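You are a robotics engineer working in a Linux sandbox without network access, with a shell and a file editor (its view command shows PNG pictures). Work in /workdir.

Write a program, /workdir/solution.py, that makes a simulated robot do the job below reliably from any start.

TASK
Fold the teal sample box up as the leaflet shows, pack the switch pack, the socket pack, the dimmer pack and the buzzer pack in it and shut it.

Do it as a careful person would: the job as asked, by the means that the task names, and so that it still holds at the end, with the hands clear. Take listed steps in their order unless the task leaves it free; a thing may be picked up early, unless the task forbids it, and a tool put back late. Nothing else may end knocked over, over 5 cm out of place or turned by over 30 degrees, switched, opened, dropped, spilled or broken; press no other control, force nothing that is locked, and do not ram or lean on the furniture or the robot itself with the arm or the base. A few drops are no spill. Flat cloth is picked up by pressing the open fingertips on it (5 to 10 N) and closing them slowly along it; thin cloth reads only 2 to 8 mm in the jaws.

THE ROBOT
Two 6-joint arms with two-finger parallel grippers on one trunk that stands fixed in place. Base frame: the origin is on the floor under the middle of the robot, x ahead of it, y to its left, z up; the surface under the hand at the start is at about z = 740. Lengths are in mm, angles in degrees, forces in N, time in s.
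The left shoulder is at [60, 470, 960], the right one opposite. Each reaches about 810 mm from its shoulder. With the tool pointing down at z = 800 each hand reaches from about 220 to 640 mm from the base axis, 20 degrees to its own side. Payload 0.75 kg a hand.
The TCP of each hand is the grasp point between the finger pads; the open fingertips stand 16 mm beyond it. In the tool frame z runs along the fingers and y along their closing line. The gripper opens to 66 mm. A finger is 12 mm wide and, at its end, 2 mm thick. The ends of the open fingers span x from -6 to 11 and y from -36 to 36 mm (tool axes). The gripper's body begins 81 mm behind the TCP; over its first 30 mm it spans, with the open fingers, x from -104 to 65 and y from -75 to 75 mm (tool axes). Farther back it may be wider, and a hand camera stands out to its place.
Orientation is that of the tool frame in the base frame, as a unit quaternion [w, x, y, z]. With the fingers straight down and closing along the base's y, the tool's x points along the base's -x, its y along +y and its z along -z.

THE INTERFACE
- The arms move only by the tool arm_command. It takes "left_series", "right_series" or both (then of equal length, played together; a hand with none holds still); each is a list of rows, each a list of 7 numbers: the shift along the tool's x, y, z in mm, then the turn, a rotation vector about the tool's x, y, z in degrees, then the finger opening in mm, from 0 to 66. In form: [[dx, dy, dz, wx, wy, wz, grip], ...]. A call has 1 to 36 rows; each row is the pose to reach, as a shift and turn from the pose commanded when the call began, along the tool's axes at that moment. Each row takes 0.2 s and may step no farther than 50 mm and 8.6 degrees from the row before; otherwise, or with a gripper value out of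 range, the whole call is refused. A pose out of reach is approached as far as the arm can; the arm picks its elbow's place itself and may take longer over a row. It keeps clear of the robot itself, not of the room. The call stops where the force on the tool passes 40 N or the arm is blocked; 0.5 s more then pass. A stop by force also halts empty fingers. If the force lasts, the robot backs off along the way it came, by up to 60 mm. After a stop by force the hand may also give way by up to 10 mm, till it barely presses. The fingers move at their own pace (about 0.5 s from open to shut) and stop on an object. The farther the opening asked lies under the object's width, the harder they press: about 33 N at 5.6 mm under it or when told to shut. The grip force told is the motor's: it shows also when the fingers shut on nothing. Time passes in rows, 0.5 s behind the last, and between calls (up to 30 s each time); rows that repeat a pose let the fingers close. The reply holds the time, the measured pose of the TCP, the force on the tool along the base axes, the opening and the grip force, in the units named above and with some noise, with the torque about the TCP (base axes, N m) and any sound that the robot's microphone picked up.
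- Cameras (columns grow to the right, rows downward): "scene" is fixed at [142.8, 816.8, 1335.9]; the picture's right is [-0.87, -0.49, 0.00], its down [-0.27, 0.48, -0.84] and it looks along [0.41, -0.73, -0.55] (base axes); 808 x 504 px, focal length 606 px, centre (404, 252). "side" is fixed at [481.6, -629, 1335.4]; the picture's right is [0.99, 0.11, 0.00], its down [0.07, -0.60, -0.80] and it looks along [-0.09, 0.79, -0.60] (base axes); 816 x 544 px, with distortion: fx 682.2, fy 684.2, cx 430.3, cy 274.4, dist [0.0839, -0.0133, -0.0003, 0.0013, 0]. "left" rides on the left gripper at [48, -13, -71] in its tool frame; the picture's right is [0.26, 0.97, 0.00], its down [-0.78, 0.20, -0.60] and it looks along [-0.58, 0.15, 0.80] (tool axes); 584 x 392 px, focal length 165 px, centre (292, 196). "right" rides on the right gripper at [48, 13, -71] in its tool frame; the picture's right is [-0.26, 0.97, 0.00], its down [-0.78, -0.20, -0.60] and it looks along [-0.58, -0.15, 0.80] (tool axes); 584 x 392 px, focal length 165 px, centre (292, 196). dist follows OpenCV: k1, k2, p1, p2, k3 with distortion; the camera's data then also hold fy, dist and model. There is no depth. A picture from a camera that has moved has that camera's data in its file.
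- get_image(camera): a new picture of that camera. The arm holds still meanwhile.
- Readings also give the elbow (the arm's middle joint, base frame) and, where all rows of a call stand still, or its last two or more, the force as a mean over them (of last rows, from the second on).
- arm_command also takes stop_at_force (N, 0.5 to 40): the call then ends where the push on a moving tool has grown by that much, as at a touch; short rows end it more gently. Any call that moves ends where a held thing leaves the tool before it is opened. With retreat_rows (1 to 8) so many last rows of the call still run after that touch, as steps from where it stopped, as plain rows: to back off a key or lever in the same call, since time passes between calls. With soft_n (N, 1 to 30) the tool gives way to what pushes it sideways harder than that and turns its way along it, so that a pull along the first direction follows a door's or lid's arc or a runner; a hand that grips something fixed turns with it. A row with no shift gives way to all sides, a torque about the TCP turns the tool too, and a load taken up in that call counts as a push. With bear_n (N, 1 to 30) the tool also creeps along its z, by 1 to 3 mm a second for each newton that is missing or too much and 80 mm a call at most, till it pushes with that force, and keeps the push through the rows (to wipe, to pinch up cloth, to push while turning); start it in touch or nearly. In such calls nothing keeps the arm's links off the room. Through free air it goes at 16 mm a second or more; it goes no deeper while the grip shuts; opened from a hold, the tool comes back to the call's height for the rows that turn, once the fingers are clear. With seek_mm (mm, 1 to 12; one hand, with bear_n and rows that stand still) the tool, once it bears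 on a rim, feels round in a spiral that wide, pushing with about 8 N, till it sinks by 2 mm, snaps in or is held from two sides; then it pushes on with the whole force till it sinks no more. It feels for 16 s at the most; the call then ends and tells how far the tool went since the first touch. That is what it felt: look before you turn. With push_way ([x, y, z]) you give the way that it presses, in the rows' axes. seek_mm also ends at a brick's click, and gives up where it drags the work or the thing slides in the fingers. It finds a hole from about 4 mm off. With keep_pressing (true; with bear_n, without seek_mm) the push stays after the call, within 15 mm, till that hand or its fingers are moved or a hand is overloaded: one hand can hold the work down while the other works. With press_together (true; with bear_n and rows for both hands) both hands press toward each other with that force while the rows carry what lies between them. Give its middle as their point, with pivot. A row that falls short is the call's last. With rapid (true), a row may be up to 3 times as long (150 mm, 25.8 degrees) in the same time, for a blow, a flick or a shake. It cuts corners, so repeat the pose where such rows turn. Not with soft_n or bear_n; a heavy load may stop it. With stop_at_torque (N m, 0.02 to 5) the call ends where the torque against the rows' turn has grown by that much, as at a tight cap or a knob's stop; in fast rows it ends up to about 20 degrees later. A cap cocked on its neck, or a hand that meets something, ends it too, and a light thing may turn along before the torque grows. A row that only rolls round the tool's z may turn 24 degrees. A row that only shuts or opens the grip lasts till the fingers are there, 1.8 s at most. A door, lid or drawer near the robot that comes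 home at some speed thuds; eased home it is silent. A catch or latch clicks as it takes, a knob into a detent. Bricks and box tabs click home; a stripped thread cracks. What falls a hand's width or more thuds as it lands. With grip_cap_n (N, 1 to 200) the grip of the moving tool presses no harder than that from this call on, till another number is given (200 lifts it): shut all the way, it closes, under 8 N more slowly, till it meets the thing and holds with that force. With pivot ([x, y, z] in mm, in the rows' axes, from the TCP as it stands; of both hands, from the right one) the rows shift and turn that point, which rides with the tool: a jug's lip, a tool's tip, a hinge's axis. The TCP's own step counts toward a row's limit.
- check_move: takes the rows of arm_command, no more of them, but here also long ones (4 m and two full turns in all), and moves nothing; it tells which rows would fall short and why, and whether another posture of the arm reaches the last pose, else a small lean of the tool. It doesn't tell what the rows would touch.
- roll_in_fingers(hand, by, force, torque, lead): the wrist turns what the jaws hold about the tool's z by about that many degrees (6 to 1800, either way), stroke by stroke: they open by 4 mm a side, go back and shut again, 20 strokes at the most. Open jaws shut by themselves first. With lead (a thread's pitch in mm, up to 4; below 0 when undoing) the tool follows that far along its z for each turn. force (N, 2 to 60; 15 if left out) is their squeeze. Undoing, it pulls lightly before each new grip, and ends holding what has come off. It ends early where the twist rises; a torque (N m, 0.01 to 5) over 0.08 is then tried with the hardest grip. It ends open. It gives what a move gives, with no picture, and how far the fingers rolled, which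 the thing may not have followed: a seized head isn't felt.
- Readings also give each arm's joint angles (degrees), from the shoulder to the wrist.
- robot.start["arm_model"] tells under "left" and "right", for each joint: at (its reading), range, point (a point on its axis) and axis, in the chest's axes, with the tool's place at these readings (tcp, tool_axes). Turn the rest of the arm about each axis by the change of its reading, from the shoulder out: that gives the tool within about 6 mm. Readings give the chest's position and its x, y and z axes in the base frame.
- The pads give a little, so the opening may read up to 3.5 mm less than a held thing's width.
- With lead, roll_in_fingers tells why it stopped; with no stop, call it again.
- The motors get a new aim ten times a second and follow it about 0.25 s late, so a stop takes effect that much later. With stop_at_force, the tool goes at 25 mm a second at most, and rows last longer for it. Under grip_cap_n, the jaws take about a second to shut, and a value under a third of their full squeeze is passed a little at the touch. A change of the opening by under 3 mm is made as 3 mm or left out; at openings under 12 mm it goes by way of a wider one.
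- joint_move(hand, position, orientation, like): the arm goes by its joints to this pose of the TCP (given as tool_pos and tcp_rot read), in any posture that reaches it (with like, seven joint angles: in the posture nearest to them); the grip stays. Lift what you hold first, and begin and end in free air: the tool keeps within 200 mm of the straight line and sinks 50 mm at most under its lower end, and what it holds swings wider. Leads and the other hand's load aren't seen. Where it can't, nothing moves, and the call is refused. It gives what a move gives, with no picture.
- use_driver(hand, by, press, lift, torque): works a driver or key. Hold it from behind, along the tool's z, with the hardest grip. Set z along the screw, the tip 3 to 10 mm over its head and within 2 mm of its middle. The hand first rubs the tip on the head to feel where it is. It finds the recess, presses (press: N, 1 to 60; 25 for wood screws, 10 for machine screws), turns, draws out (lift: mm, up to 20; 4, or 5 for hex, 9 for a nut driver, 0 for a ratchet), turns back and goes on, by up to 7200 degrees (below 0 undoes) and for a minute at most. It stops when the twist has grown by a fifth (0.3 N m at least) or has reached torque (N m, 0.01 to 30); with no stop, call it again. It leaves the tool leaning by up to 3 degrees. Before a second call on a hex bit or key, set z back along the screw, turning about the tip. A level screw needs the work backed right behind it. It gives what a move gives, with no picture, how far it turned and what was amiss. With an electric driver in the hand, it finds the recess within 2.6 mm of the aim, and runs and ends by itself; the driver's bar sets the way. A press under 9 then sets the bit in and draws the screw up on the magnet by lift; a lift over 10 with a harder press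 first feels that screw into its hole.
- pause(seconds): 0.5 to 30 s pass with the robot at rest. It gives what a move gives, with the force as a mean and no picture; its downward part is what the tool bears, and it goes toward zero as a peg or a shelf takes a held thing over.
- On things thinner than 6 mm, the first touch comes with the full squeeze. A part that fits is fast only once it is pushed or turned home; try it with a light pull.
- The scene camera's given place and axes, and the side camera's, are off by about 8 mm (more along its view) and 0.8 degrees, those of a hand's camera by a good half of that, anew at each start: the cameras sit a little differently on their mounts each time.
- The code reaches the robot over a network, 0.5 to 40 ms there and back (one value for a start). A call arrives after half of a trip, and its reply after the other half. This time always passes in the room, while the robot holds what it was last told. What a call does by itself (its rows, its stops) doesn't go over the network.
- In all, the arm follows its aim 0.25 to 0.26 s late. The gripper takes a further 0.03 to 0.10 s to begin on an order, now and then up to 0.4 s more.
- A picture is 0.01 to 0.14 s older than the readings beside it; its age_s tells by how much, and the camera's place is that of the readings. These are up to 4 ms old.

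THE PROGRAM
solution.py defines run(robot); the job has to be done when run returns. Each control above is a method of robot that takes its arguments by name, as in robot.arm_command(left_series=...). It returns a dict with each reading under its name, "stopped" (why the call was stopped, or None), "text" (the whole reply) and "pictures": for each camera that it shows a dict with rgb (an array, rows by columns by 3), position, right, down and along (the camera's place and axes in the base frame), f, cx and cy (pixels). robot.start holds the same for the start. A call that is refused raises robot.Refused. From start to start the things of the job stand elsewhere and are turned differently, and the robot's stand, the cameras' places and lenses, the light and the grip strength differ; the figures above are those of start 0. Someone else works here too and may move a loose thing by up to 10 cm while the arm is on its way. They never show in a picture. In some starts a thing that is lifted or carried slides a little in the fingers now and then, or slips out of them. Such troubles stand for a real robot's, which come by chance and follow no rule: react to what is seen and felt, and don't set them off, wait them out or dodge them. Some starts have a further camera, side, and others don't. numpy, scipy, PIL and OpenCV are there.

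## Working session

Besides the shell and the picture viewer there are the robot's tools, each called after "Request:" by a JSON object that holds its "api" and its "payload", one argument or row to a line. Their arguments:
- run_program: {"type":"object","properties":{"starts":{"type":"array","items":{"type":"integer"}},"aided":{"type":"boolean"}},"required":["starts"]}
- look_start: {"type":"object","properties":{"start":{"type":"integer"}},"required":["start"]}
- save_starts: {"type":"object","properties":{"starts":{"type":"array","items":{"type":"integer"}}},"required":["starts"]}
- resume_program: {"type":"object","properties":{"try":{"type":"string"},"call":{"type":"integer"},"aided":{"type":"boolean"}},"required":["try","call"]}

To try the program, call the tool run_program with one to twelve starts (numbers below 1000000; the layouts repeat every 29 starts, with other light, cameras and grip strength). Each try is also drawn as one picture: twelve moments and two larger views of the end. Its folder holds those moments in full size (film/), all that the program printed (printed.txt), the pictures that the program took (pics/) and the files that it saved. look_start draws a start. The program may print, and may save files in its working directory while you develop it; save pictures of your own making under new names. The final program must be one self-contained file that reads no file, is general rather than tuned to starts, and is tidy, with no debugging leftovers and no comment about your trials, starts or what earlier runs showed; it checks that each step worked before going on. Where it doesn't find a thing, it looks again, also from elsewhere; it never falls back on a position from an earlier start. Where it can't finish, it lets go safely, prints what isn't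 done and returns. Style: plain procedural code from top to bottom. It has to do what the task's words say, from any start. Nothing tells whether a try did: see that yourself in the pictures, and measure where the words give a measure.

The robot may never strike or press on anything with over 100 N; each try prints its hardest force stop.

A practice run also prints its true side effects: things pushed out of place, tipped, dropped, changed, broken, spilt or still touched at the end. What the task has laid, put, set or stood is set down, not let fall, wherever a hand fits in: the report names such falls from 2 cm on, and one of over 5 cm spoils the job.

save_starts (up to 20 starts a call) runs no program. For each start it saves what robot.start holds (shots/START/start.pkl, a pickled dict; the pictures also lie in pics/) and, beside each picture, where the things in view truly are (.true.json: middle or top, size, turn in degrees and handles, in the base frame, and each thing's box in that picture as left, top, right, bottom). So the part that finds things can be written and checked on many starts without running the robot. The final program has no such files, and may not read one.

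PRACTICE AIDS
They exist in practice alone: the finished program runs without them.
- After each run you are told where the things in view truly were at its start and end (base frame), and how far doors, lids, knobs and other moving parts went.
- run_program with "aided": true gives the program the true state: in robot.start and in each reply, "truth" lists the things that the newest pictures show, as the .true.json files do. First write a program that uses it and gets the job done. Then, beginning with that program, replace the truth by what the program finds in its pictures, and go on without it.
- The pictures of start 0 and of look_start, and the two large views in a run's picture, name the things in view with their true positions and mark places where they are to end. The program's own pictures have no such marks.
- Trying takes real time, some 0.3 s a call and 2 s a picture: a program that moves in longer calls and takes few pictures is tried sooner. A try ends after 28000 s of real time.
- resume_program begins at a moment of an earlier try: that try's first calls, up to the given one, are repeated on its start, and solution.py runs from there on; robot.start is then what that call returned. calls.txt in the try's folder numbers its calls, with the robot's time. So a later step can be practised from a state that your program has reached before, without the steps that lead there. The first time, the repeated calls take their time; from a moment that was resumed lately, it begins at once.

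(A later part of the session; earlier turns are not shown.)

```bash
cd /workdir/src; cat e_plan.py
```

```text
# ---------------------------------------------------------------- choosing hands, grips and places

ROOMY, ENOUGH = 9, 3  # the room wanted when a place is chosen, and that needed to go ahead
GRIPPABLE = 55  # from this angle on, upright jaws can take the box by a side
SIDES = ["left side", "right side"]
EARS = ["left front ear", "right front ear", "left back ear", "right back ear"]
FRONT = ["front wall", "wall top", "inner wall"]
ROLLED = {**dict(zip(FRONT, (89.6, 84, 95))), **dict.fromkeys(SIDES, 89), **dict.fromkeys(EARS[:2], 89.6)}
SPRUNG = {**dict(zip(FRONT, (53, 44, 69))), **dict.fromkeys(SIDES, 83)}  # the front wall once its tabs have come out
SHUT = {"back wall": 88.5, "lid": 90, "flap": 88, **dict.fromkeys(EARS[2:], 89)}
LID_PARTS = ["left wing", "right wing", "flap"]
BOX_SPOTS = grid(range(320, 501, 15), range(-40, 301, 20), range(-30, 61, 15))
REST = {hand: (np.array([300.0, 340 * SIDE[hand], 990]), DOWN, 66) for hand in HANDS}
PACK_SPOTS = grid(range(270, 671, 25), range(-380, 421, 25), range(0, 360, 30))
BOX_GRIPS = pack_grips((0, 180), (0, 10, -10, 18, -18))
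STRADDLES = list(itertools.product((1, -1), (0, 22, -22, 44, -44), (0, 10, -10, 20, -20)))
TABLE_GRIPS = (pack_grips((0, 90, 180, 270), (0, 15, -15, 30, -30, 42, -42))
               + pack_grips((0, 72, 90, 108, 180, 252, 270, 288), (50, -50)))


def leaflet_distance(points):
    """The distance from the leaflet, whose face leans back."""
    if S["leaflet"] is None:
        return np.full(points.shape[:-1], 999.0)
    width, length, lean = LEAFLET
    own = unplaced(points, S["leaflet"]) @ rot(1, lean)
    return np.max([-own[..., 0], own[..., 0] - 200, np.abs(own[..., 1]) - width / 2, own[..., 2] - length], 0)


def stance_of(name):
    return S["stance"].get(name, (PACK, 0))


def is_tipped(name):
    return stance_of(name)[0] is not PACK


def pack_distance(points, name):
    size, floor = stance_of(name)
    return cuboid_distance(unplaced(points, S["packs"][name]), (floor + size[2] / 2) * EZ, size / 2)


def room(hand, p, R, opening, packs):
    """How much room a hand has at poses, toward its joints' limits, the trunk, the table, the leaflet and packs."""
    q, stretch, _ = inverse(hand, p, R)
    balls = arm_balls(hand, p, R, opening)
    gap = np.hypot(np.maximum(balls[..., 0] - CHEST[0], 0), np.maximum(balls[..., 2] - CHEST[1], 0))
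    gap = np.minimum(gap, leaflet_distance(balls))
    gap[..., 8:] = np.minimum(gap[..., 8:], balls[..., 8:, 2] - TABLE + 8)
    for name in packs:
        gap = np.minimum(gap, pack_distance(balls, name) + ENOUGH)
    joints = 2 * np.minimum(q - JOINT_LOW, JOINT_HIGH - q).min(-1)
    return np.min([(gap - RADII).min(-1), 603 - stretch, stretch - 230, joints, 2 * q[..., 4] - 6], 0), q


def balls_as_read(hand, p, R, opening):
    """The balls of an arm where the robot reads it to be: these are what it keeps apart by itself."""
    return arm_balls(hand, *forward(hand, inverse(hand, p, R)[0] - S[hand]["offset"]), opening)


def stroke_room(hand, poses, spot, packs):
    """The least room along each of many strokes, given in the frame of a thing at spot or else of the base."""
    space, q = room(hand, *(poses if spot is None else placed_pose(poses, spot)), packs)
    space = np.minimum(space.min(-1), 2 * least_bend(q) - 6)
    return np.where((np.abs(np.diff(q, axis=-2)) > 170).any((-1, -2)), -99, space)


def strokes(ways, poses_of, cost_of=lambda way: 0):
    ways = list(ways)
    return ways, stacked(stacked(poses_of(way)) for way in ways), np.array([cost_of(way) for way in ways], float)


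def presses(points, azimuths, leans, *cuboids):
    """The ways to hold the box down at one of these points, clear of its sides and of cuboids (middle, half size)."""
    ways = []
    for way in itertools.product(points, azimuths, leans, (0, 90, 180, 270)):
        balls = hand_balls(*press_pose(way))
        balls[:, 0] = np.abs(balls[:, 0])
        if all((cuboid_distance(balls, *cuboid) - RADII[:len(balls)]).min() > 3
               for cuboid in (([88, 0, 26], [6, 127, 26]), *cuboids)):
            ways.append(way)
    return strokes(ways, lambda way: [press_pose(way), press_pose(way, 60)], lambda way: way[2] / 10)


@functools.cache
def choices(step):
    """For a step: the working hand's strokes, the helping hand's, and the gaps between the two hands."""
    rolls, helping, together = (1, -1), None, slice(None)
    if step in LENGTH:
        first, deep = 63 - LENGTH[step], LENGTH[step] + 4 if step != "inner wall" else 30
        along = (0, 25, -25, 45, -45) if step in SIDES else (0, 30, -30) if step == "flap" else (0,)
        working = strokes(itertools.product(rolls, along), lambda way: [
            lever_pose(step, way, inset, height, tilt, opening) for inset, height, tilt, opening in (
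                (first, 75, 0, 66), (first, 4, -2, 66), (first, 4, 20, 62), (first, 4, 41, 56),
                (deep, 4, 30, 35))], lambda way: abs(way[1]) / 10)
    elif step in EARS:
        working = strokes(itertools.product(rolls, (0, 12, 22)), lambda way: [ear_pose(step, way, 0, 36, 60)] + [
            ear_pose(step, way, angle) for angle in range(0, 171, 34)], lambda way: way[1] / 3)
        helping = presses([(x, y, CARD) for x in (-55, 0, 55) for y in (-158, 0, 160)], range(0, 360, 30), (20, 38))
    elif step == "roll":
        working = strokes(STRADDLES, lambda way: [lift_pose(way, *point) for point in LIFT[::4]] + [
            roll_pose(way, *row) for row in STAND_UP[1::3] + ROLL_DOWN[1::3]],
            lambda way: abs(way[2]) / 3 + abs(way[1]) / 15)
        helping = presses([(x, y, CARD) for x in (-25, 0, 25) for y in (5, 15, 28)], range(30, 151, 15), (17, 25, 33),
                          ([55, 67, 28], [31, 2, 28]), ([0, -45, 50], [82, 28, 35]))
    elif step == "seat":
        working = strokes(STRADDLES, lambda way: [front_pose(way, -65.5, height, 0, 10) for height in (28, 14)])
        helping = strokes([(roll, x * s, sway * s, lean) for roll, x, sway, lean, s in itertools.product(
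            rolls, (25, 60), (0, 14, 28, 40), (0, 12, 24), (1, -1))], lambda way: [
            seat_pose(way, 0), seat_pose(way, 40)], lambda way: abs(way[2]) / 8 + way[3] / 4)
    elif step == "press":
        working = strokes(itertools.product(rolls, (0, 45, -45), (0, 14, -14), (0, 12)), lambda way: [
            seat_pose(way, 0), seat_pose(way, 50)], lambda way: abs(way[1]) / 30 + abs(way[2]) / 8 + way[3] / 4)
    elif step in ("tip up", "tip down"):
        working = strokes(itertools.product(rolls, (0, 30, -30), (0, 15, -15)), lambda way: [
            tip_up_pose(way, 40, 34, 60), tip_up_pose(way, 0, 34, 60), tip_up_pose(way, 0, 34)] + [
            tip_up_pose(way, angle) for angle in range(0, 97 if step == "tip up" else 49, 16)],
            lambda way: abs(way[2]) / 3 + abs(way[1]) / 15)
    elif step.startswith("pack"):
        working = strokes(BOX_GRIPS, lambda way: [shifted(pack_pose(way, height), place) for place in PACK_PLACES
                                                  for height in (70, CARD)], lambda way: abs(way[1]) / 3)
    else:
        working = strokes(itertools.product(rolls, (0, 30, -30)), lambda way: [
            lid_pose(way, 22, 0, 110), lid_pose(way, 60, 0, 110), lid_pose(way, 90, 0, 110), lid_pose(way, 90, 30, 80),
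            corner_pose(way, 37), corner_pose(way, 10), lid_hand(way, -20, 53, 0, 66, -1),
            *(shifted(lid_pose(way, 22, 0, 110), [0, 40, z]) for z in (0, 95))], lambda way: abs(way[1]) / 15)
        helping = strokes(itertools.product(rolls, (-90, -105, -75, -120, -60)), lambda way: [
            guide_pose(way, *point) for point in ((-75, 35), (-110, 115), (-52, 80), (-55, 58))],
            lambda way: abs(way[1] + 90) / 6)
        together = slice(0, 5)
    if helping is None:
        return working, None, None, None
    gaps = [[ball_gap(a[together], b) for b in hand_balls(*helping[1])] for a in hand_balls(*working[1])]
    return working, helping, np.array(gaps), together


@functools.cache
def last_strokes(name):
    """For each way to lever a panel: the pose in which its last stroke ends."""
    end, goal, _ = LEVERED[name]
    inset, rows = lever_stroke(name, goal - 4, end)
    return stacked(stacked([lever_pose(name, way, inset, 4, *rows[-1][1:])]) for way in choices(name)[0][0])


def over_table(poses, spot):
    """By how much each stroke's first pose, which presses on the card, keeps the fingertips off the table's edge."""
    return unplaced(placed(poses[0][:, 0] + poses[1][:, 0] @ TIP, spot), S["edge"])[:, 0] - 12


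def best_way(step, spot, packs, least=ENOUGH, only=None):
    """(score, room, hand, its way, the other hand's way) for a step with the box at spot, or None."""
    working, helping, gaps, together = choices(step)
    found = []
    for hand in HANDS if only is None else only[:1]:
        space = stroke_room(hand, working[1], spot, packs)[:, None]
        if only:
            space = np.where([[way == only[1]] for way in working[0]], space, -99)
        if step in LEVERED:
            space = np.minimum(space, stroke_room(hand, last_strokes(step), spot, packs).clip(ENOUGH)[:, None])
        if step == "press":
            space = np.minimum(space, over_table(working[1], spot)[:, None])
        if space.max() < least or step == "pack by the " + OTHER[hand]:
            continue
        cost = working[2][:, None]
        if helping:
            space = np.minimum(np.minimum(space, gaps + 6), stroke_room(OTHER[hand], helping[1], spot, packs))
            space = np.minimum(space, over_table(helping[1], spot) + 999 * (step == "lid"))
            cost = cost + helping[2] - 0.4 * np.minimum(gaps - 25, 0) * (step in EARS) + np.array([
                50 * (way in S["shunned"]) - 5 * (S["holding"] == (OTHER[hand], way)) for way in helping[0]])
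        score = np.where(space >= least, np.minimum(space, 20) - cost, -np.inf)
        for _ in range(14):
            i, j = np.unravel_index(score.argmax(), score.shape)
            if score[i, j] == -np.inf:
                break
            arms = helping and [(h, *placed_pose([x[k] for x in poses], spot))
                                for h, poses, k in ((hand, working[1], i), (OTHER[hand], helping[1], j))]
            if helping and any(ball_gap(balls(*arms[0])[together], balls(*arms[1])) + 6 < least
                               for balls in (arm_balls, balls_as_read)):
                score[i, j] = -np.inf
            elif step == "roll" and not best_way("seat", spot, packs, least, (hand, working[0][i])):
                score[i] = -np.inf
            else:
                found.append((score[i, j], space[i, j], hand, working[0][i], helping[0][j] if helping else None))
                break
    return max(found, key=lambda f: f[0], default=None)


def between(a, b):
    count = int(max(norm((b - a)[:2]) / 20, abs(b[2] - a[2]) / 6)) + 1
    return np.linspace(a, b, count + 1)


def box_room(spots):
    """For each spot: how well the box is borne by the table and clear of trunk and leaflet, and of each pack."""
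    points = card_points(S["angles"] if S["angles"]["flap"] > 30 else {**S["angles"], "back wall": 0})
    card, upright = placed_at_each(points, spots), points[:, 2] > 12
    floor = placed_at_each(grid((-70, 70), (-60, 60), [0]), spots)
    space = np.min([unplaced(floor, S["edge"])[..., 0].min(1), leaflet_distance(card).min(1) - 8,
                    (card[..., 0] - np.where(upright, CHEST[0] + 10, 110)).min(1)], 0)
    return space, {name: pack_distance(card, name).min(1) for name in S["packs"]}


def leaning(name):
    """How far the middle of a wall stands out over its foot, as a shift in the box frame."""
    return PANELS[name][2] * 27 / np.tan(np.radians(S["angles"][name]))


def wall_grip(spots, packs=()):
    """The best (hand, way) to slide the box along these spots by a wall, or None."""
    walls = [name for name in SIDES if S["angles"][name] > GRIPPABLE]
    walls = ["front wall"] if S["angles"]["front wall"] > 80 else walls
    found = []
    for hand, way in itertools.product(HANDS, itertools.product(walls, (0, 25, -25), (1, -1), (0, 20, -20))):
        ends = [[placed_pose(wall_pose(way, 36, height), spots[k]) for height in (60, 0)] for k in (0, -1)]
        poses = [*ends[0], *(placed_pose(wall_pose(way), spot) for spot in spots), *ends[1][::-1]]
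        space = stroke_room(hand, stacked(poses), None, packs)
        if space >= ENOUGH:
            found.append((min(space, 20) - abs(way[1]) / 10 - abs(way[3]) / 4, hand, way))
    return max(found)[1:] if found else None


def route_to(goal):
    """(packs in the way, legs) for sliding the box to the goal, each leg a list of spots; None if there is no way."""
    here = np.array(S["box"], float)
    least = min(box_room(here[None])[0][0], 0) - 3
    turns = sorted({wrap(goal[2] - here[2]), wrap(goal[2] - here[2]) - 360 * np.sign(wrap(goal[2] - here[2]))}, key=abs)
    found = []
    for turn in turns[:1 + (abs(turns[0]) > 120)]:
        end = np.r_[goal[:2], here[2] + turn]
        for via in [None, *grid((0, -60, 60), (0, 80, -80), (0, -turn / 2, turn / 2))[1:]]:
            stops = [here, end] if via is None else [here, (here + end) / 2 + via, end]
            legs = [between(a, b) for a, b in zip(stops, stops[1:])]
            space, gaps = box_room(np.concatenate(legs)[1:])
            if space.min() > least:
                struck = [name for name, gap in gaps.items() if gap.min() < 10]
                found.append((len(struck) + 0.4 * len(legs), struck, legs))
                if not struck:
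                    break
    for _, struck, legs in sorted(found, key=lambda f: f[0])[:6]:
        if all(wall_grip(leg) for leg in legs) and can_clear(struck, swept_by(legs)):
            return struck, legs
    return None


def swept_by(legs):
    return placed_at_each(card_points(S["angles"])[::2], np.concatenate(legs)[::2]).reshape(-1, 3)


def can_clear(names, avoided):
    """Whether these packs, one after the other, can be taken out of the way of these points."""
    packs, move = dict(S["packs"]), True
    for name in names:
        move = move and aside_move(name, avoided)
        if move:
            S["packs"][name] = move[2]
    S["packs"] = packs
    return bool(move)


def roomy_steps(steps, spot, least=ROOMY):
    """How many of the steps in a row have this much room with the box at spot, and their mean score."""
    rooms = []
    for step in steps:
        key = (step, least, *np.round(spot))
        if key not in S["rooms"]:
            way = best_way(step, spot, (), least)
            S["rooms"][key] = way and way[0]
        under = {"left wing": [-60, 197, 0], "right wing": [60, 197, 0], "flap": [0, 235, 0], "left side": [-80, 0, 0],
                 "inner wall": [0, -120, 0], "tip up": [0, 200, 0]}.get(step, [0, 0, 0])
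        caught = step == "tip up" and placed([[-122, 215, 0], [-80, 262, 0]], spot)[:, 0].min() < CHEST[0] - 3
        if S["rooms"][key] is None or caught or unplaced(placed(under, spot), S["edge"])[0] < 8:
            break
        rooms.append(S["rooms"][key])
    return len(rooms), np.mean(rooms or [0])


def better_spot(steps, needed):
    """The packs to move aside and the legs that take the box to a good place for the next steps, or None."""
    space, gaps = box_room(BOX_SPOTS)
    crowd = sum(np.clip((30 - gap) / 20, 0, 1) for gap in gaps.values())
    cost = 7 * crowd + norm((BOX_SPOTS - S["box"])[:, :2]) / 60 + np.abs(wrap(BOX_SPOTS[:, 2] - S["box"][2])) / 30
    untried, ranked, best = [i for i in np.argsort(cost) if space[i] > 0], [], (-np.inf, None)
    for _ in range(40):
        while untried and (not ranked or 4 * len(steps) + 20 - cost[untried[0]] > max(ranked)[0]):
            i = untried.pop(0)
            count, score = roomy_steps(steps, BOX_SPOTS[i])
            if count:
                worth = 4 * count + 8 * (count == len(steps)) - 25 * (count < needed) + 0.6 * score
                ranked.append((worth - cost[i], i))
        if not ranked or max(ranked)[0] < best[0] + 1:
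            break
        worth, i = ranked.pop(ranked.index(max(ranked)))
        route = route_to(BOX_SPOTS[i])
        if route and worth - 2 * len(route[0]) > best[0]:
            best = worth - 2 * len(route[0]), route
    return best[1]


def stroke_balls(step, hand, way, helper):
    """Where the hands go in a step."""
    parts = zip((hand, OTHER[hand]), choices(step)[:2], (way, helper))
    return np.concatenate([hand_balls(*placed_pose([x[options[0].index(chosen)] for x in options[1]], S["box"]))
                           for _, options, chosen in parts if chosen])


def card_now():
    return placed(card_points(S["angles"]), S["box"])


def on_floor(spot):
    """A spot of the base frame in the box frame."""
    return np.r_[unplaced(placed([0, 0, 0], spot), S["box"])[:2], spot[2] - S["box"][2]]


def is_inside(spot):
    return (np.abs(on_floor(spot)[:2]) < [82, 64]).all()


def finger_points(p, R, opening):
    """Points on the outer faces of the fingers' ends, for any array of poses."""
    up, edge, side = grid((0, 10, 20, 32), (-1, 0, 1), (1, -1)).T
    points = TIP + np.c_[edge * (5 + 0.3 * up), side * (2 + 0.22 * up), -up]
    points = points + np.asarray(opening)[..., None, None] / 2 * side[:, None] * EY
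    return p[..., None, :] + points @ np.swapaxes(R, -1, -2)


def room_inside(points):
    """How far sets of points of the base frame keep from the box's walls and from the packs that are packed."""
    points = unplaced(points, S["box"])
    x, y, z = np.moveaxis(points, -1, 0)
    gap = np.maximum(np.minimum(82 - np.abs(x), 62 - np.abs(y - 1.5)), z - 53)
    for spot in S["packed"].values():
        gap = np.minimum(gap, cuboid_distance(unplaced(points + TABLE * EZ, spot), (CARD + 15) * EZ, PACK / 2))
    return gap.min(-1)


def grip_height(name):
    """How much higher than one on the table a pack is gripped; in the box the fingers take only its top."""
    size, floor = stance_of(name)
    return floor + size[2] - PACK[2] + 6 * is_inside(S["packs"][name])


def grip_poses(grips, spots, height=0, spare=12):
    """The poses of all these grips on a pack at each of these spots."""
    p, R, opening = stacked(pack_pose(grip, height, spare) for grip in grips)
    p = placed_at_each(p, spots)
    return p, rot(2, spots[:, 2])[:, None] @ R, np.broadcast_to(opening, p.shape[:2])


def room_at_pack(hand, p, R, opening, name, fingers=()):
    """The room that a hand has at these poses and above them, also toward the box; fingers: balls that may touch it."""
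    others = [other for other in S["packs"] if other != name]
    space = np.minimum(*(room(hand, p + up * EZ, R, opening, others)[0] for up in (0, 70)))
    open_ones = space >= 0
    for up in (0, 70):
        balls = arm_balls(hand, p[open_ones] + up * EZ, R[open_ones], opening[open_ones])
        gaps = cKDTree(card_now()).query(balls, distance_upper_bound=55)[0] - RADII + ENOUGH
        space[open_ones] = np.minimum(space[open_ones], np.delete(gaps, list(fingers), -1).min(-1))
    return space


def grip_scores(hand, grips, spots, name, height=0):
    """For each spot of a pack and each grip: how good it is for this hand; below zero where it has no room."""
    p, R, opening = grip_poses(grips, spots, height)
    space = room_at_pack(hand, p, R, opening, name, (0, 1, 2, 4, 5, 6) if len(spots) and is_inside(spots[0]) else ())
    cost = np.abs(np.array(grips)[:, 1]) / 5 + (inverse(hand, p, R)[1] - 570).clip(0, 20) / 5
    return np.where(space >= 0, (10 + np.minimum(space, 15) - cost).clip(0.1), -99)


def pick_scores(hand, grips, name):
    """The same for a pack where it is; in the box, the fingers have to fit in beside it."""
    spots, height = S["packs"][name][None], grip_height(name)
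    scores = grip_scores(hand, grips, spots, name, height)[0]
    if is_inside(spots[0]):
        space = room_inside(finger_points(*grip_poses(grips, spots, height, 9)))[0]
        return np.where(space > 0.3, scores + 2 * np.minimum(space, 6), -99)
    return scores


def grips_for(name):
    """The grips that may take a pack to a spot on the table; for a tipped one those that lay it down, if any fits."""
    if not is_tipped(name):
        return TABLE_GRIPS
    grips = pack_grips((0, 90, 180, 270), (1, -1, 12, -12, 25, -25), stance_of(name)[0])
    laying = [grip for grip in grips if grip[2] > PACK[2]]
    return laying if any(pick_scores(hand, laying, name).max() > 0 for hand in HANDS) else grips


def best_carry(name, goals, grips, price=0):
    """The best (hand, grip, goal) to take a pack to one of these spots, or None."""
    found = []
    for hand in HANDS if len(goals) else ():
        here = pick_scores(hand, grips, name)
        usable = [grip for grip, score in zip(grips, here) if score > 0]
        if usable:
            landing = [squared(grip, is_tipped(name)) for grip in usable]
            there = grip_scores(hand, landing, goals, name)
            start, end = (inverse(hand, *grip_poses(ways, spots)[:2])[0][..., 5]
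                          for ways, spots in ((usable, S["packs"][name][None]), (landing, goals)))
            score = here[here > 0] + there - np.abs(end - start) / 40 - np.reshape(price, (-1, 1))
            i, j = np.unravel_index(np.where(there > 0, score, -np.inf).argmax(), score.shape)
            if there[i, j] > 0:
                found.append((score[i, j], hand, usable[j], goals[i]))
    return max(found, key=lambda f: f[0])[1:] if found else None


def free_places():
    """The spots in the box, at or near the packs' places, that have room for a pack and the fingers."""
    shifts, free = grid(range(-8, 9, 2), range(-6, 11, 2), [0]), []
    for place in PACK_PLACES:
        spots = np.c_[placed(place + shifts, S["box"])[:, :2], np.full(len(shifts), S["box"][2])]
        body = placed_at_each(grid(*[np.linspace(-.5, .5, 5)] * 2, [.7]) * PACK, spots)
        fingers = finger_points(*grip_poses(BOX_GRIPS[:1], spots, CARD, 3))[:, 0]
        gap = np.minimum(room_inside(body), 3 * room_inside(fingers))
        best = (np.minimum(gap, 7) - 0.4 * norm(shifts) - 99 * (gap < 1.5)).argmax()
        free += [spots[best] + turn * EZ for turn in (0, 180) if gap[best] >= 1.5]
    return np.array(free)


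def free_spots(name, avoided=np.zeros((0, 3)), spare=16):
    """The spots on the table where a pack can be put down, with so much to spare from all things and these points."""
    middles = PACK_SPOTS[::12] * [1, 1, 0] + (TABLE + 15) * EZ
    across, along, _ = unplaced(middles, S["edge"]).T
    free = (across > 45) & (across < 380) & (along > S["table's span"][0]) & (along < S["table's span"][1])
    free &= (gaps_between(middles, np.r_[card_now(), avoided]).min(1) > 46 + spare) & (leaflet_distance(middles) > 70)
    for other, spot in S["packs"].items():
        free &= (other == name) | (norm(middles[:, :2] - spot[:2]) > 72 + spare)
    return PACK_SPOTS[np.repeat(free, 12)]


def aside_move(name, avoided):
    """The best (hand, grip, goal) to take a pack out of the way of these points, or None."""
    for spare in (16, 0):
        spots = free_spots(name, avoided, spare)
        price = norm((spots - S["packs"][name])[:, :2]) / 40 + (260 - norm((spots - S["box"])[:, :2])).clip(0, 99) / 10
        move = best_carry(name, spots, grips_for(name), price)
        if move:
            return move
    return None


def drag_move(name):
    """The best (hand, way, goal) to drag a pack by its top to where it can be gripped, or None."""
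    spot, (size, floor) = S["packs"][name], stance_of(name)
    shifts = np.array([rot(2, angle) @ EX * far for angle in range(0, 360, 30) for far in (30, 60, 90)])
    outline, gaps = grid((-.5, 0, .5), (-.5, 0, .5), [.5]) * size + floor * EZ, []
    for share in (0, 0.3, 0.6, 1):
        points = placed_at_each(outline, spot + share * shifts)
        gaps.append(np.min([cKDTree(card_now()).query(points)[0], leaflet_distance(points),
                            unplaced(points, S["edge"])[..., 0] - 10,
                            *(pack_distance(points, other) for other in S["packs"] if other != name)], 0).min(1))
    worth = np.max([grip_scores(hand, TABLE_GRIPS, spot + shifts, name).max(1) for hand in HANDS], 0)
    worth = np.where(np.min(gaps[1:], 0) >= np.minimum(gaps[0], 10), worth, -99)
    ways = list(itertools.product([(0, 0, floor + size[2])], range(0, 360, 20), (0, 25, 45), (0, 90, 180, 270)))
    poses, found = stacked(map(press_pose, ways)), []
    for hand, i in itertools.product(HANDS, np.flatnonzero(worth > 0)):
        ends = spot - 8 * unit(shifts[i]), spot + shifts[i]
        space = np.minimum(*(room_at_pack(hand, *placed_pose(poses, end), name) for end in ends))
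        if space.max() >= 0:
            score = np.where(space >= 0, np.minimum(space, 15) - np.array([way[2] for way in ways]) / 10, -99)
            found.append((score.max() + worth[i] - norm(shifts[i]) / 10, hand, ways[score.argmax()], spot + shifts[i]))
    return max(found, key=lambda f: f[0])[1:] if found else None


def path_room(hand, q, opening):
    """The least gap to all things and to the other arm at each of these postures."""
    p, R = forward(hand, q)
    opening, cargo = np.broadcast_to(opening, len(q)), S[hand]["cargo"]
    balls = np.concatenate([arm_balls(hand, p, R, opening), p[:, None] + cargo @ np.swapaxes(R, 1, 2)], 1)
    points, other = balls.reshape(-1, 3), arm_balls(OTHER[hand], *wanted(OTHER[hand]))
    gap = np.min([gaps_between(points, card_now()).min(1) - 3, (gaps_between(points, other) - RADII).min(1) + 4,
                  points[:, 2] - TABLE, *(pack_distance(points, name) for name in S["packs"])], 0)
    gap = gap.reshape(balls.shape[:2]) - np.r_[RADII, np.full(len(cargo), 3)]
    other = balls_as_read(OTHER[hand], *wanted(OTHER[hand]))
    guard = (gaps_between(balls_as_read(hand, p, R, opening).reshape(-1, 3), other) - RADII).min(1).reshape(len(q), -1)
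    return np.min([gap.min(1), (guard - RADII).min(1) + 6, room(hand, p, R, opening, ())[0]], 0)


def free_path(hand, goal):
    """The poses of a way by the joints to the goal, and by how much it keeps clear; it may be tight at its ends."""
    start, found = wanted(hand), []
    rises = [(0, 0), np.maximum((goal[0][2] - start[0][2]) * np.array([1, -1]), 0), (35, 35), (75, 75), (130, 130)]
    for rise, vias in itertools.product(rises, ([], [REST[hand]])):
        stops = [start, shifted(start, rise[0] * EZ), *vias, shifted(goal, rise[1] * EZ), goal]
        q = inverse(hand, *stacked(stops)[:2])[0].clip(JOINT_LOW, JOINT_HIGH)
        counts = np.ceil((np.abs(np.diff(q, axis=0)) / [4, 4, 4, 7, 7, 7]).max(1)).astype(int)
        q = np.concatenate([q[:1]] + [np.linspace(a, b, n + 1)[1:] for a, b, n in zip(q, q[1:], counts)])
        fine = np.concatenate([np.linspace(q[:-1], q[1:], 4)[:3].swapaxes(0, 1).reshape(-1, 6), q[-1:]])
        opening = np.where(np.arange(len(q)) < len(q) - 3, min(start[2], goal[2]), goal[2])
        space, p = path_room(hand, fine, np.repeat(opening, 3)[2:]), forward(hand, fine)[0]
        needed = np.minimum(10, np.minimum(*(space[k] - 2 + 0.1 * norm(p - p[k]) for k in (0, -1))))
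        margin = min((space - needed).min(), 0)
        found.append((margin - len(q) / 50, margin, list(zip(*forward(hand, q), opening))[1:] or [goal]))
        if margin == 0 and not vias:
            break
    return max(found, key=lambda f: f[0])[:0:-1]
```

```bash
cd /workdir/src; sed -n 1,370p g_skill.py
```

```text
# ---------------------------------------------------------------- making room

def on_box(pose):
    return placed_pose(pose, S["box"])


def come_to(hand, pose):
    """Bring a hand to a pose over the box and look. False if the box has been moved meanwhile."""
    spot, goal, now = S["box"], on_box(pose), wanted(hand)
    if norm(goal[0] - now[0]) > 50 or norm(log_rot(goal[1] @ now[1].T)) > 25:
        travel(hand, goal)
        see_box(hand)
        if apart(spot, S["box"]) < 20 and norm(wanted(hand)[0] - goal[0]) > 20:
            travel(hand, on_box(pose))
    return apart(spot, S["box"]) < 20


def pinch(hand, pose, thickest, force):
    """Come down with open jaws and shut them on card. Whether they hold some."""
    go(hand, [on_box(pose)], grip_cap_n=force)
    settle(hand, 1.5)
    go(hand, [on_box(shifted(pose, 0, 0))], hold=4, touching=True)
    return 0.8 < width(hand) < thickest


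def take(name, hand, grip):
    """Look at a pack from close by and grip it. False if it does not lie as planned or is not gripped."""
    spot, stance, low = S["packs"][name], stance_of(name), grip_height(name)
    spare = 9 if is_inside(spot) else 12
    rest(OTHER[hand])
    travel(hand, placed_pose(pack_pose(grip, low + 62), spot))
    direct = look_for_pack(name, hand)
    seen = S["packs"][name] = np.r_[S["packs"][name][:2], spot[2] + wrap(2 * (S["packs"][name][2] - spot[2])) / 2]
    if norm((seen - spot)[:2]) > (20 if direct else 8) or abs(seen[2] - spot[2]) > 20 or (
            stance_of(name)[0] is not stance[0] or stance_of(name)[1] != stance[1]):
        return False
    if not direct:
        travel(hand, placed_pose(pack_pose(grip, low + 62), seen))
    go(hand, [placed_pose(pack_pose(grip, low + height, spare), seen) for height in (40, 26)], grip_cap_n=12)
    settle(hand)
    go(hand, [placed_pose(pack_pose(grip, low, spare), seen)])
    reached = norm(tip_of(measured(hand)) - tip_of(wanted(hand))) < 6
    if reached:
        seen = S["packs"][name] = seen + (grip[0] - squared(grip)[0]) * EZ
        grip = squared(grip)
        go(hand, [placed_pose(pack_pose(grip, low, -15), seen)], hold=4, touching=True)
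    if reached and holds_pack(hand, grip):
        return True
    go(hand, [placed_pose(pack_pose(grip, low + height, spare), seen) for height in (0, 0, 0, 62)])
    return False


def holds_pack(hand, grip):
    return abs(width(hand) - pack_width(squared(grip))) < 5


def move_pack(hand, grip, spot, height):
    """Bring a gripped pack over a spot, through free air. False if it slips out of the fingers."""
    for _ in range(3):
        if holds_pack(hand, grip) and travel(hand, placed_pose(pack_pose(grip, height, -15), spot), carrying=True):
            return holds_pack(hand, grip)
    return False


def set_down(hand, grip, spot, height):
    """Lower a gripped pack and let it go. False, with the pack raised again, if it meets something on the way."""
    pose = placed_pose(pack_pose(grip, height, -15), spot)
    go(hand, [shifted(pose, 7 * EZ)], carrying=True, touching=True)
    if holds_pack(hand, grip) and measured(hand)[0][2] > pose[0][2] + 17:
        go(hand, [shifted(pose, 66 * EZ)], carrying=True)
        return False
    go(hand, [pose], push=-3 * EZ, step=4, carrying=True)
    if not holds_pack(hand, grip):
        return False
    go(hand, [placed_pose(pack_pose(grip, height, 8), spot)], hold=2, touching=True)
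    go(hand, [placed_pose(pack_pose(grip, height + up, 8), spot) for up in (25, 68)])
    return True


def carry(name, hand, grip, goal):
    """Take a pack to a spot on the table or in the box, and see where it is then. Whether it was set down there."""
    if not take(name, hand, grip):
        return False
    (size, floor), low, tipped, into = stance_of(name), grip_height(name), is_tipped(name), is_inside(goal)
    grip, landing, start, place = squared(grip), squared(grip, tipped), S["packs"].pop(name), on_floor(goal)
    height = (low - floor + 12) * cos(52) if landing != grip else low - floor + CARD * into
    p, R, _ = pack_pose(grip, low - floor)
    S[hand]["cargo"] = (grid((-.5, 0, .5), (-.5, 0, .5), (0, 1)) * size - p) @ R
    go(hand, [placed_pose(pack_pose(grip, low + (62 if is_inside(start) else 14), -15), start)], carrying=True)
    done = move_pack(hand, landing, goal, height + (66 if into else 14))
    spot, unseen = S["box"], done and into and not glance_at_box(hand)
    if done and into:
        goal, done = np.r_[placed(place * [1, 1, 0], S["box"])[:2], place[2] + S["box"][2]], apart(spot, S["box"]) < 25
        if done:
            go(hand, [placed_pose(pack_pose(landing, height + 54, -15), goal)], carrying=True)
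            settle(hand, 1.5)
    done = done and set_down(hand, landing, goal, height)
    returned = not done and move_pack(hand, grip, start, low + 66) and set_down(hand, grip, start, low)
    S[hand]["cargo"] = np.zeros((0, 3))
    S["packs"][name] = np.array(goal) if done else start if returned else np.r_[tip_of(measured(hand))[:2], 0]
    if not (done or returned):
        go(hand, [shifted(wanted(hand), max(TABLE + 105 - tip_of(wanted(hand))[2], 1) * EZ, 66)])
    if done and not (into or tipped or floor > CARD):
        S["stance"].pop(name, None)
    else:
        S["stance"][name] = STANCES[0]
        look_for_pack(name, hand)
    if unseen:
        see_box(hand)
    return done


def drag(name, hand, way, goal):
    """Set the shut fingertips on a pack, behind its middle, draw it toward a spot and see where it is then."""
    spot, onward = S["packs"][name], unit(goal - S["packs"][name])
    rest(OTHER[hand])
    travel(hand, shifted(placed_pose(press_pose(way, 55), spot), 0, 50))
    look_for_pack(name, hand)
    if norm((S["packs"][name] - spot)[:2]) < 20:
        start = np.r_[S["packs"][name][:2], spot[2]] - 8 * onward
        travel(hand, placed_pose(press_pose(way, 30), start))
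        go(hand, [placed_pose(press_pose(way, 6), start)], hold=2)
        settle(hand, 1.5)
        go(hand, [placed_pose(press_pose(way), start)], push=-5 * EZ)
        go(hand, [placed_pose(press_pose(way), goal)], push=4 * onward - 5 * EZ, step=10)
        go(hand, [shifted(measured(hand), height * EZ, opening) for height, opening in ((10, 0), (55, 50))])
        S["packs"][name] = goal
        look_for_pack(name, hand)


def put_aside(name, avoided):
    """Move a pack out of the way of these points. Whether that could be done."""
    for _ in range(6):
        move = aside_move(name, avoided)
        if move is None or carry(name, *move):
            return move is not None
    return False


def slide_box(struck, legs):
    """Slide the box by a wall along these legs, after clearing the packs from its way."""
    let_up()
    if not all(put_aside(name, swept_by(legs)) for name in struck):
        return
    for leg in legs:
        hand, way = wall_grip(leg, S["packs"]) or wall_grip(leg)
        mind_tabs()
        rest(OTHER[hand])
        if not come_to(hand, wall_pose(way, 36, 65)) or apart(S["box"], leg[0]) > 35:
            return
        go(hand, [on_box(shifted(wall_pose(way, 36, 50), leaning(way[0])))])
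        S["pinches"] += 1
        if pinch(hand, shifted(wall_pose(way, 36), leaning(way[0])), 12, 25):
            go(hand, [placed_pose(wall_pose(way), spot) for spot in leg[1:]], step=16, turn=4.5, touching=True)
            tip, R, _ = measured(hand)
            yaw = log_rot(R @ wall_pose(way)[1].T)[2]
            S["box"] = np.r_[(tip - rot(2, yaw) @ wall_pose(way)[0])[:2], yaw]
        go(hand, [on_box(wall_pose(way, 30, height)) for height in (0, 0, 0, 45, 75)])
        see_box(hand)


def make_room(steps, needed=1):
    """Slide the box, if it has a wall to be taken by, till the first so many of these steps have room."""
    for least in (ROOMY - 3, ENOUGH, ENOUGH, ENOUGH):
        if roomy_steps(steps[:needed], S["box"], least)[0] == needed:
            return
        slides = max(S["angles"][name] for name in SIDES) > GRIPPABLE and S["angles"]["floor"] <= 10
        route = slides and better_spot(steps, needed)
        if not route or roomy_steps(steps, route[1][-1][-1])[0] <= roomy_steps(steps, S["box"], least)[0]:
            return
        slide_box(*route)


def plan_for(step):
    """The hand, its way and the other hand's way for a step. Packs that are in the way are put aside."""
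    if S["plan"] is None or S["plan"][0] != step or apart(S["plan"][1], S["box"]) > 20:
        make_room(WORK[WORK.index(step):WORK.index("roll") + 1] or WORK[WORK.index(step):])
        for _ in range(4):
            way = best_way(step, S["box"], S["packs"])
            tight = way or best_way(step, S["box"], (), 0) or best_way(step, S["box"], (), -6)
            if tight is None:
                raise GiveUp(f"no hand reaches the box for the {step}")
            balls = stroke_balls(step, *tight[2:])
            gaps = {name: (pack_distance(balls, name) - RADII[:balls.shape[1]]).min() for name in S["packs"]}
            if way or min(gaps.values(), default=0) >= 0:
                break
            let_up()
            if not put_aside(min(gaps, key=gaps.get), balls.reshape(-1, 3)):
                raise GiveUp(f"a pack is in the way for the {step} and cannot be moved")
        S["plan"] = step, S["box"], tight[2:]
    hand, way, helper = S["plan"][2]
    if S["holding"] != (OTHER[hand], helper):
        let_up()
    if helper is None:
        rest(OTHER[hand])
    return hand, way, helper


def hold_down(hand, way, pose_at, force):
    """Let a hand press the box on the table; pose_at gives its pose at a height. False if the box has been moved."""
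    if S["holding"] != (hand, way):
        if not come_to(hand, pose_at(75)):
            return False
        go(hand, [on_box(pose_at(60)), on_box(pose_at(5))])
        settle(hand, 1.5)
    if not np.any(S[hand]["load"]):
        go(hand, [on_box(pose_at(1))], push=-force * EZ)
    S["holding"] = hand, way
    return True


def make_way(hand, helper_pose):
    """Send the working hand away if it is where the helping hand has to go."""
    if not is_holding(OTHER[hand]):
        poses = stacked([on_box(helper_pose), on_box(shifted(helper_pose, 75 * EZ))])
        if ball_gap(arm_balls(OTHER[hand], *poses), arm_balls(hand, *wanted(hand))) < 15:
            rest(hand)


# ---------------------------------------------------------------- folding

def lever(name, hand, way, start, end):
    """A fingertip pins the card beside a crease while the other lifts the panel over it. Gives how far; 0 on a slip."""
    inset, rows = lever_stroke(name, start, end)
    out, slid = rot(2, S["box"][2]) @ PANELS[name][2], 0
    flat, hard = start < 8, rows[-1][0] > 95 or (name == "inner wall" and start >= 12)

    def pose(height, tilt, opening, squeeze=0, back=0):
        return on_box(lever_pose(name, way, inset - slid + back, height, tilt, opening, squeeze))

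    _, tilt, gap = rows[0]
    steepest = next((lean for lean in (40, 35, 30) if reaches(hand, pose(4, lean + 1, 30))), 26)
    edge, span = LENGTH[name] * sin(start), min(66, gap + 5) if start < 12 else 66
    spare = min(60 - LENGTH[name] * cos(start) - 1.5 * sin(start) - inset, 0)
    go(hand, [pose(edge + 14, tilt, span, back=spare * (start > 20))], grip_cap_n=14 if hard else 9, step=35)
    if start > 20:
        settle(hand, 1.5)
        go(hand, [pose(edge - 8, tilt, span, back=spare)])
    for _ in range(3):
        slid = 0
        go(hand, [pose(7, tilt, span)], hold=1)
        settle(hand)
        go(hand, [pose(5, tilt, span, back=0.5)], push=-4 * EZ)
        go(hand, [pose(4, tilt, span, back=0.5)], push=-10 * EZ)
        slid = (tip_of(measured(hand), way[0]) - tip_of(pose(4, tilt, span), way[0])) @ out
        slid = np.clip(slid, -2 * flat, inset / 3)
        rows = lever_stroke(name, start, end, slid, steepest)[1]
        gap = rows[0][2]
        go(hand, [pose(4, tilt, gap, 5)], push=-10 * EZ - 2 * out, hold=2)
        if not flat or -4 < width(hand) - gap < 2.8:
            break
        go(hand, [pose(8, tilt, width(hand))])
        tilt += 0.7 * np.sign(width(hand) - gap)
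    rows = rows[:0:-4][::-1]
    rows = rows[:1] + list(itertools.takewhile(lambda row: reaches(hand, pose(4, *row[1:])), rows[1:]))
    squeeze = 4 + flat * np.clip(gap + 2.5 - width(hand), 0, min(5, inset / 3))
    go(hand, [pose(4, *row[1:], squeeze) for row in rows], push=-(16 if hard or flat else 14) * EZ - 3 * out)
    slipped = start < 20 and S["reply"][hand + "_gripper_force"] < 1
    reached = atan(measured(hand)[1][:, 2] @ out, -measured(hand)[1][2, 2]), width(hand)
    rows = [row for row in rows if row[1] < reached[0] + 4 and row[2] > reached[1] - 8] or rows[:1]
    back = [row for row in rows[::-2] if row[0] > 0.55 * rows[-1][0] + 3] or rows[-1:]
    angle, tilt, gap = back[-1]
    wide = min(66, gap + 10)
    leave = [pose(8, tilt, gap, -2), pose(9, tilt, wide), pose(9 + 10 * cos(tilt), tilt, wide, back=10 * sin(tilt)),
             pose(LENGTH[name] * sin(angle) + 12, 0, 66), pose(145 if name == "flap" else 90, 0, 66)]
    clear = go(hand, [pose(4, *row[1:]) for row in back], push=-8 * EZ) and go(hand, leave)
    for _ in range(3):
        clear = clear or (go(hand, [shifted(measured(hand), 7 * EZ)]) and go(hand, leave[1:]))
    return 0 if slipped else rows[-1][0]


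def is_raised(name):
    """Whether this is a part of the lid, and the lid does not lie on the table."""
    return name in LID_PARTS and S["angles"]["back wall"] - S["angles"]["floor"] > 12


def fold_panel(name):
    """Lever a panel over, stroke by stroke, till it rests far enough up."""
    (end, goal, least), idle = LEVERED[name], 0
    for _ in range(18):
        start = S["angles"][name]
        if start >= goal or ((idle > 1 or is_raised(name)) and start >= least) or idle > 8:
            break
        if is_raised(name) or (name in LID_PARTS and not best_way(name, S["box"], (), 0)):
            lay_lid(name)
        hand, way, _ = plan_for(name)
        if not come_to(hand, lever_pose(name, way, lever_stroke(name, start, end)[0], 90, 0, 66)) or is_raised(name):
            continue
        start = max(S["angles"][name], 0)
        reached = lever(name, hand, way, start, min(end, 135) if start < 55 else end)
        expected = max(start, rest_after(reached))
        S["angles"][name] = (start + expected) / 2
        see_box(hand, {name: max(5, (expected - start) / 3)})
        idle += S["angles"][name] < start + 1.5
        if name in SIDES and start <= GRIPPABLE < S["angles"][name]:
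            S["plan"] = None
    if S["angles"][name] < least:
        raise GiveUp(f"the {name} does not stay up")


def fold_sides():
    ways = {name: best_way(name, S["box"], (), 0) for name in SIDES}
    for name in sorted(SIDES, key=lambda name: -ways[name][1] if ways[name] and ways[name][1] < ROOMY else (
            -ROOMY if ways[name] else 99)):
        fold_panel(name)


def fold_ear(name):
    """Pinch an ear and turn it far enough in that it rests square to its side."""
    side, goal = PANELS[name][0], 86 if "back" in name else 83
    for attempt in range(6):
        if S["angles"][name] >= goal - 2 * attempt + 2:
            return
        if S["angles"][side] < 70 and all(S["angles"][ear] < 20 for ear in EARS if PANELS[ear][0] == side):
            fold_panel(side)
        hand, way, helper = plan_for(name)
        make_way(hand, press_pose(helper))
        if not hold_down(OTHER[hand], helper, lambda height: press_pose(helper, height), 14):
            continue
        if not come_to(hand, ear_pose(name, way, S["angles"][name], 36, 65)):
            continue
        start = angle = S["angles"][name]
        go(hand, [on_box(shifted(ear_pose(name, way, start, 36, 45), leaning(side)))])
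        if pinch(hand, shifted(ear_pose(name, way, start, 36), leaning(side)), 5, 30):
            turned = go(hand, [on_box(ear_pose(name, way, a)) for a in np.arange(start, 173, 6)], hold=1, touching=True)
            angle = 88 if turned else np.clip(ear_angle(name, hand, way), start, 88)
            if ear_angle(name, hand, way) < 130:
                S["plan"] = None
                S["shunned"].add(helper)
            go(hand, [on_box(ear_pose(name, way, a)) for a in np.linspace(ear_angle(name, hand, way), angle, 12)],
               touching=True)
        go(hand, [on_box(ear_pose(name, way, angle, *row)) for row in ((12, 0), (20, 0), (22, 45), (36, 70))])
        S["angles"][name] = angle * 0.95 if S["plan"] else (start + angle) / 2
        see_box(hand, {name: 8}, [{}] + [{side: guess} for guess in (62, 80) if angle == start])
    raise GiveUp(f"the {name} does not stay in")


def ear_angle(name, hand, way):
    """How far the hand that pinches an ear has turned it."""
    angles = np.arange(0, 175, 2)
    return angles[np.argmin([norm(log_rot(on_box(ear_pose(name, way, a))[1] @ measured(hand)[1].T)) for a in angles])]


def lift_front(hand, way):
    """Get the outer fingertip under the root of the inner wall, and crease the front wall by lifting that."""
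    inward, poses = rot(2, S["box"][2]) @ EY, [on_box(lift_pose(way, *point)) for point in LIFT]
    go(hand, [shifted(poses[0], 55 * EZ), poses[0]], grip_cap_n=30)
    settle(hand, 1.2)
    go(hand, poses[1:2], touching=True)
    go(hand, poses[1:2], push=4 * inward, hold=1)
    go(hand, poses[2:5], push=5 * inward + 1.5 * EZ, step=5)
    go(hand, poses[5:], push=2 * inward, step=10, hold=1)
    go(hand, [on_box(lift_pose(way, *point)) for point in ((-88, 41), (-105, 37), (-128, 34), (-132, 90))], step=10)


def roll_over(hand, way):
    """Stand the front wall up, and take the inner wall over the ears and down inside. The push it takes, or None."""
    go(hand, [on_box(roll_pose(way, *row)) for row in STAND_UP[:2]], grip_cap_n=30)
    settle(hand, 1.5)
    go(hand, [on_box(roll_pose(way, *row)) for row in STAND_UP[2:]], touching=True, step=12)
    for attempt in range(3):
        down = [on_box(shifted(roll_pose(way, *row), -2 * attempt * EY)) for row in ROLL_DOWN]
        push = bear(hand, down, 11 + 3 * attempt)
        if push is not None:
            return push
        go(hand, [shifted(down[0], 8 * EZ)], touching=True)
    return None


def squeeze_shut(hand, way, push):
```

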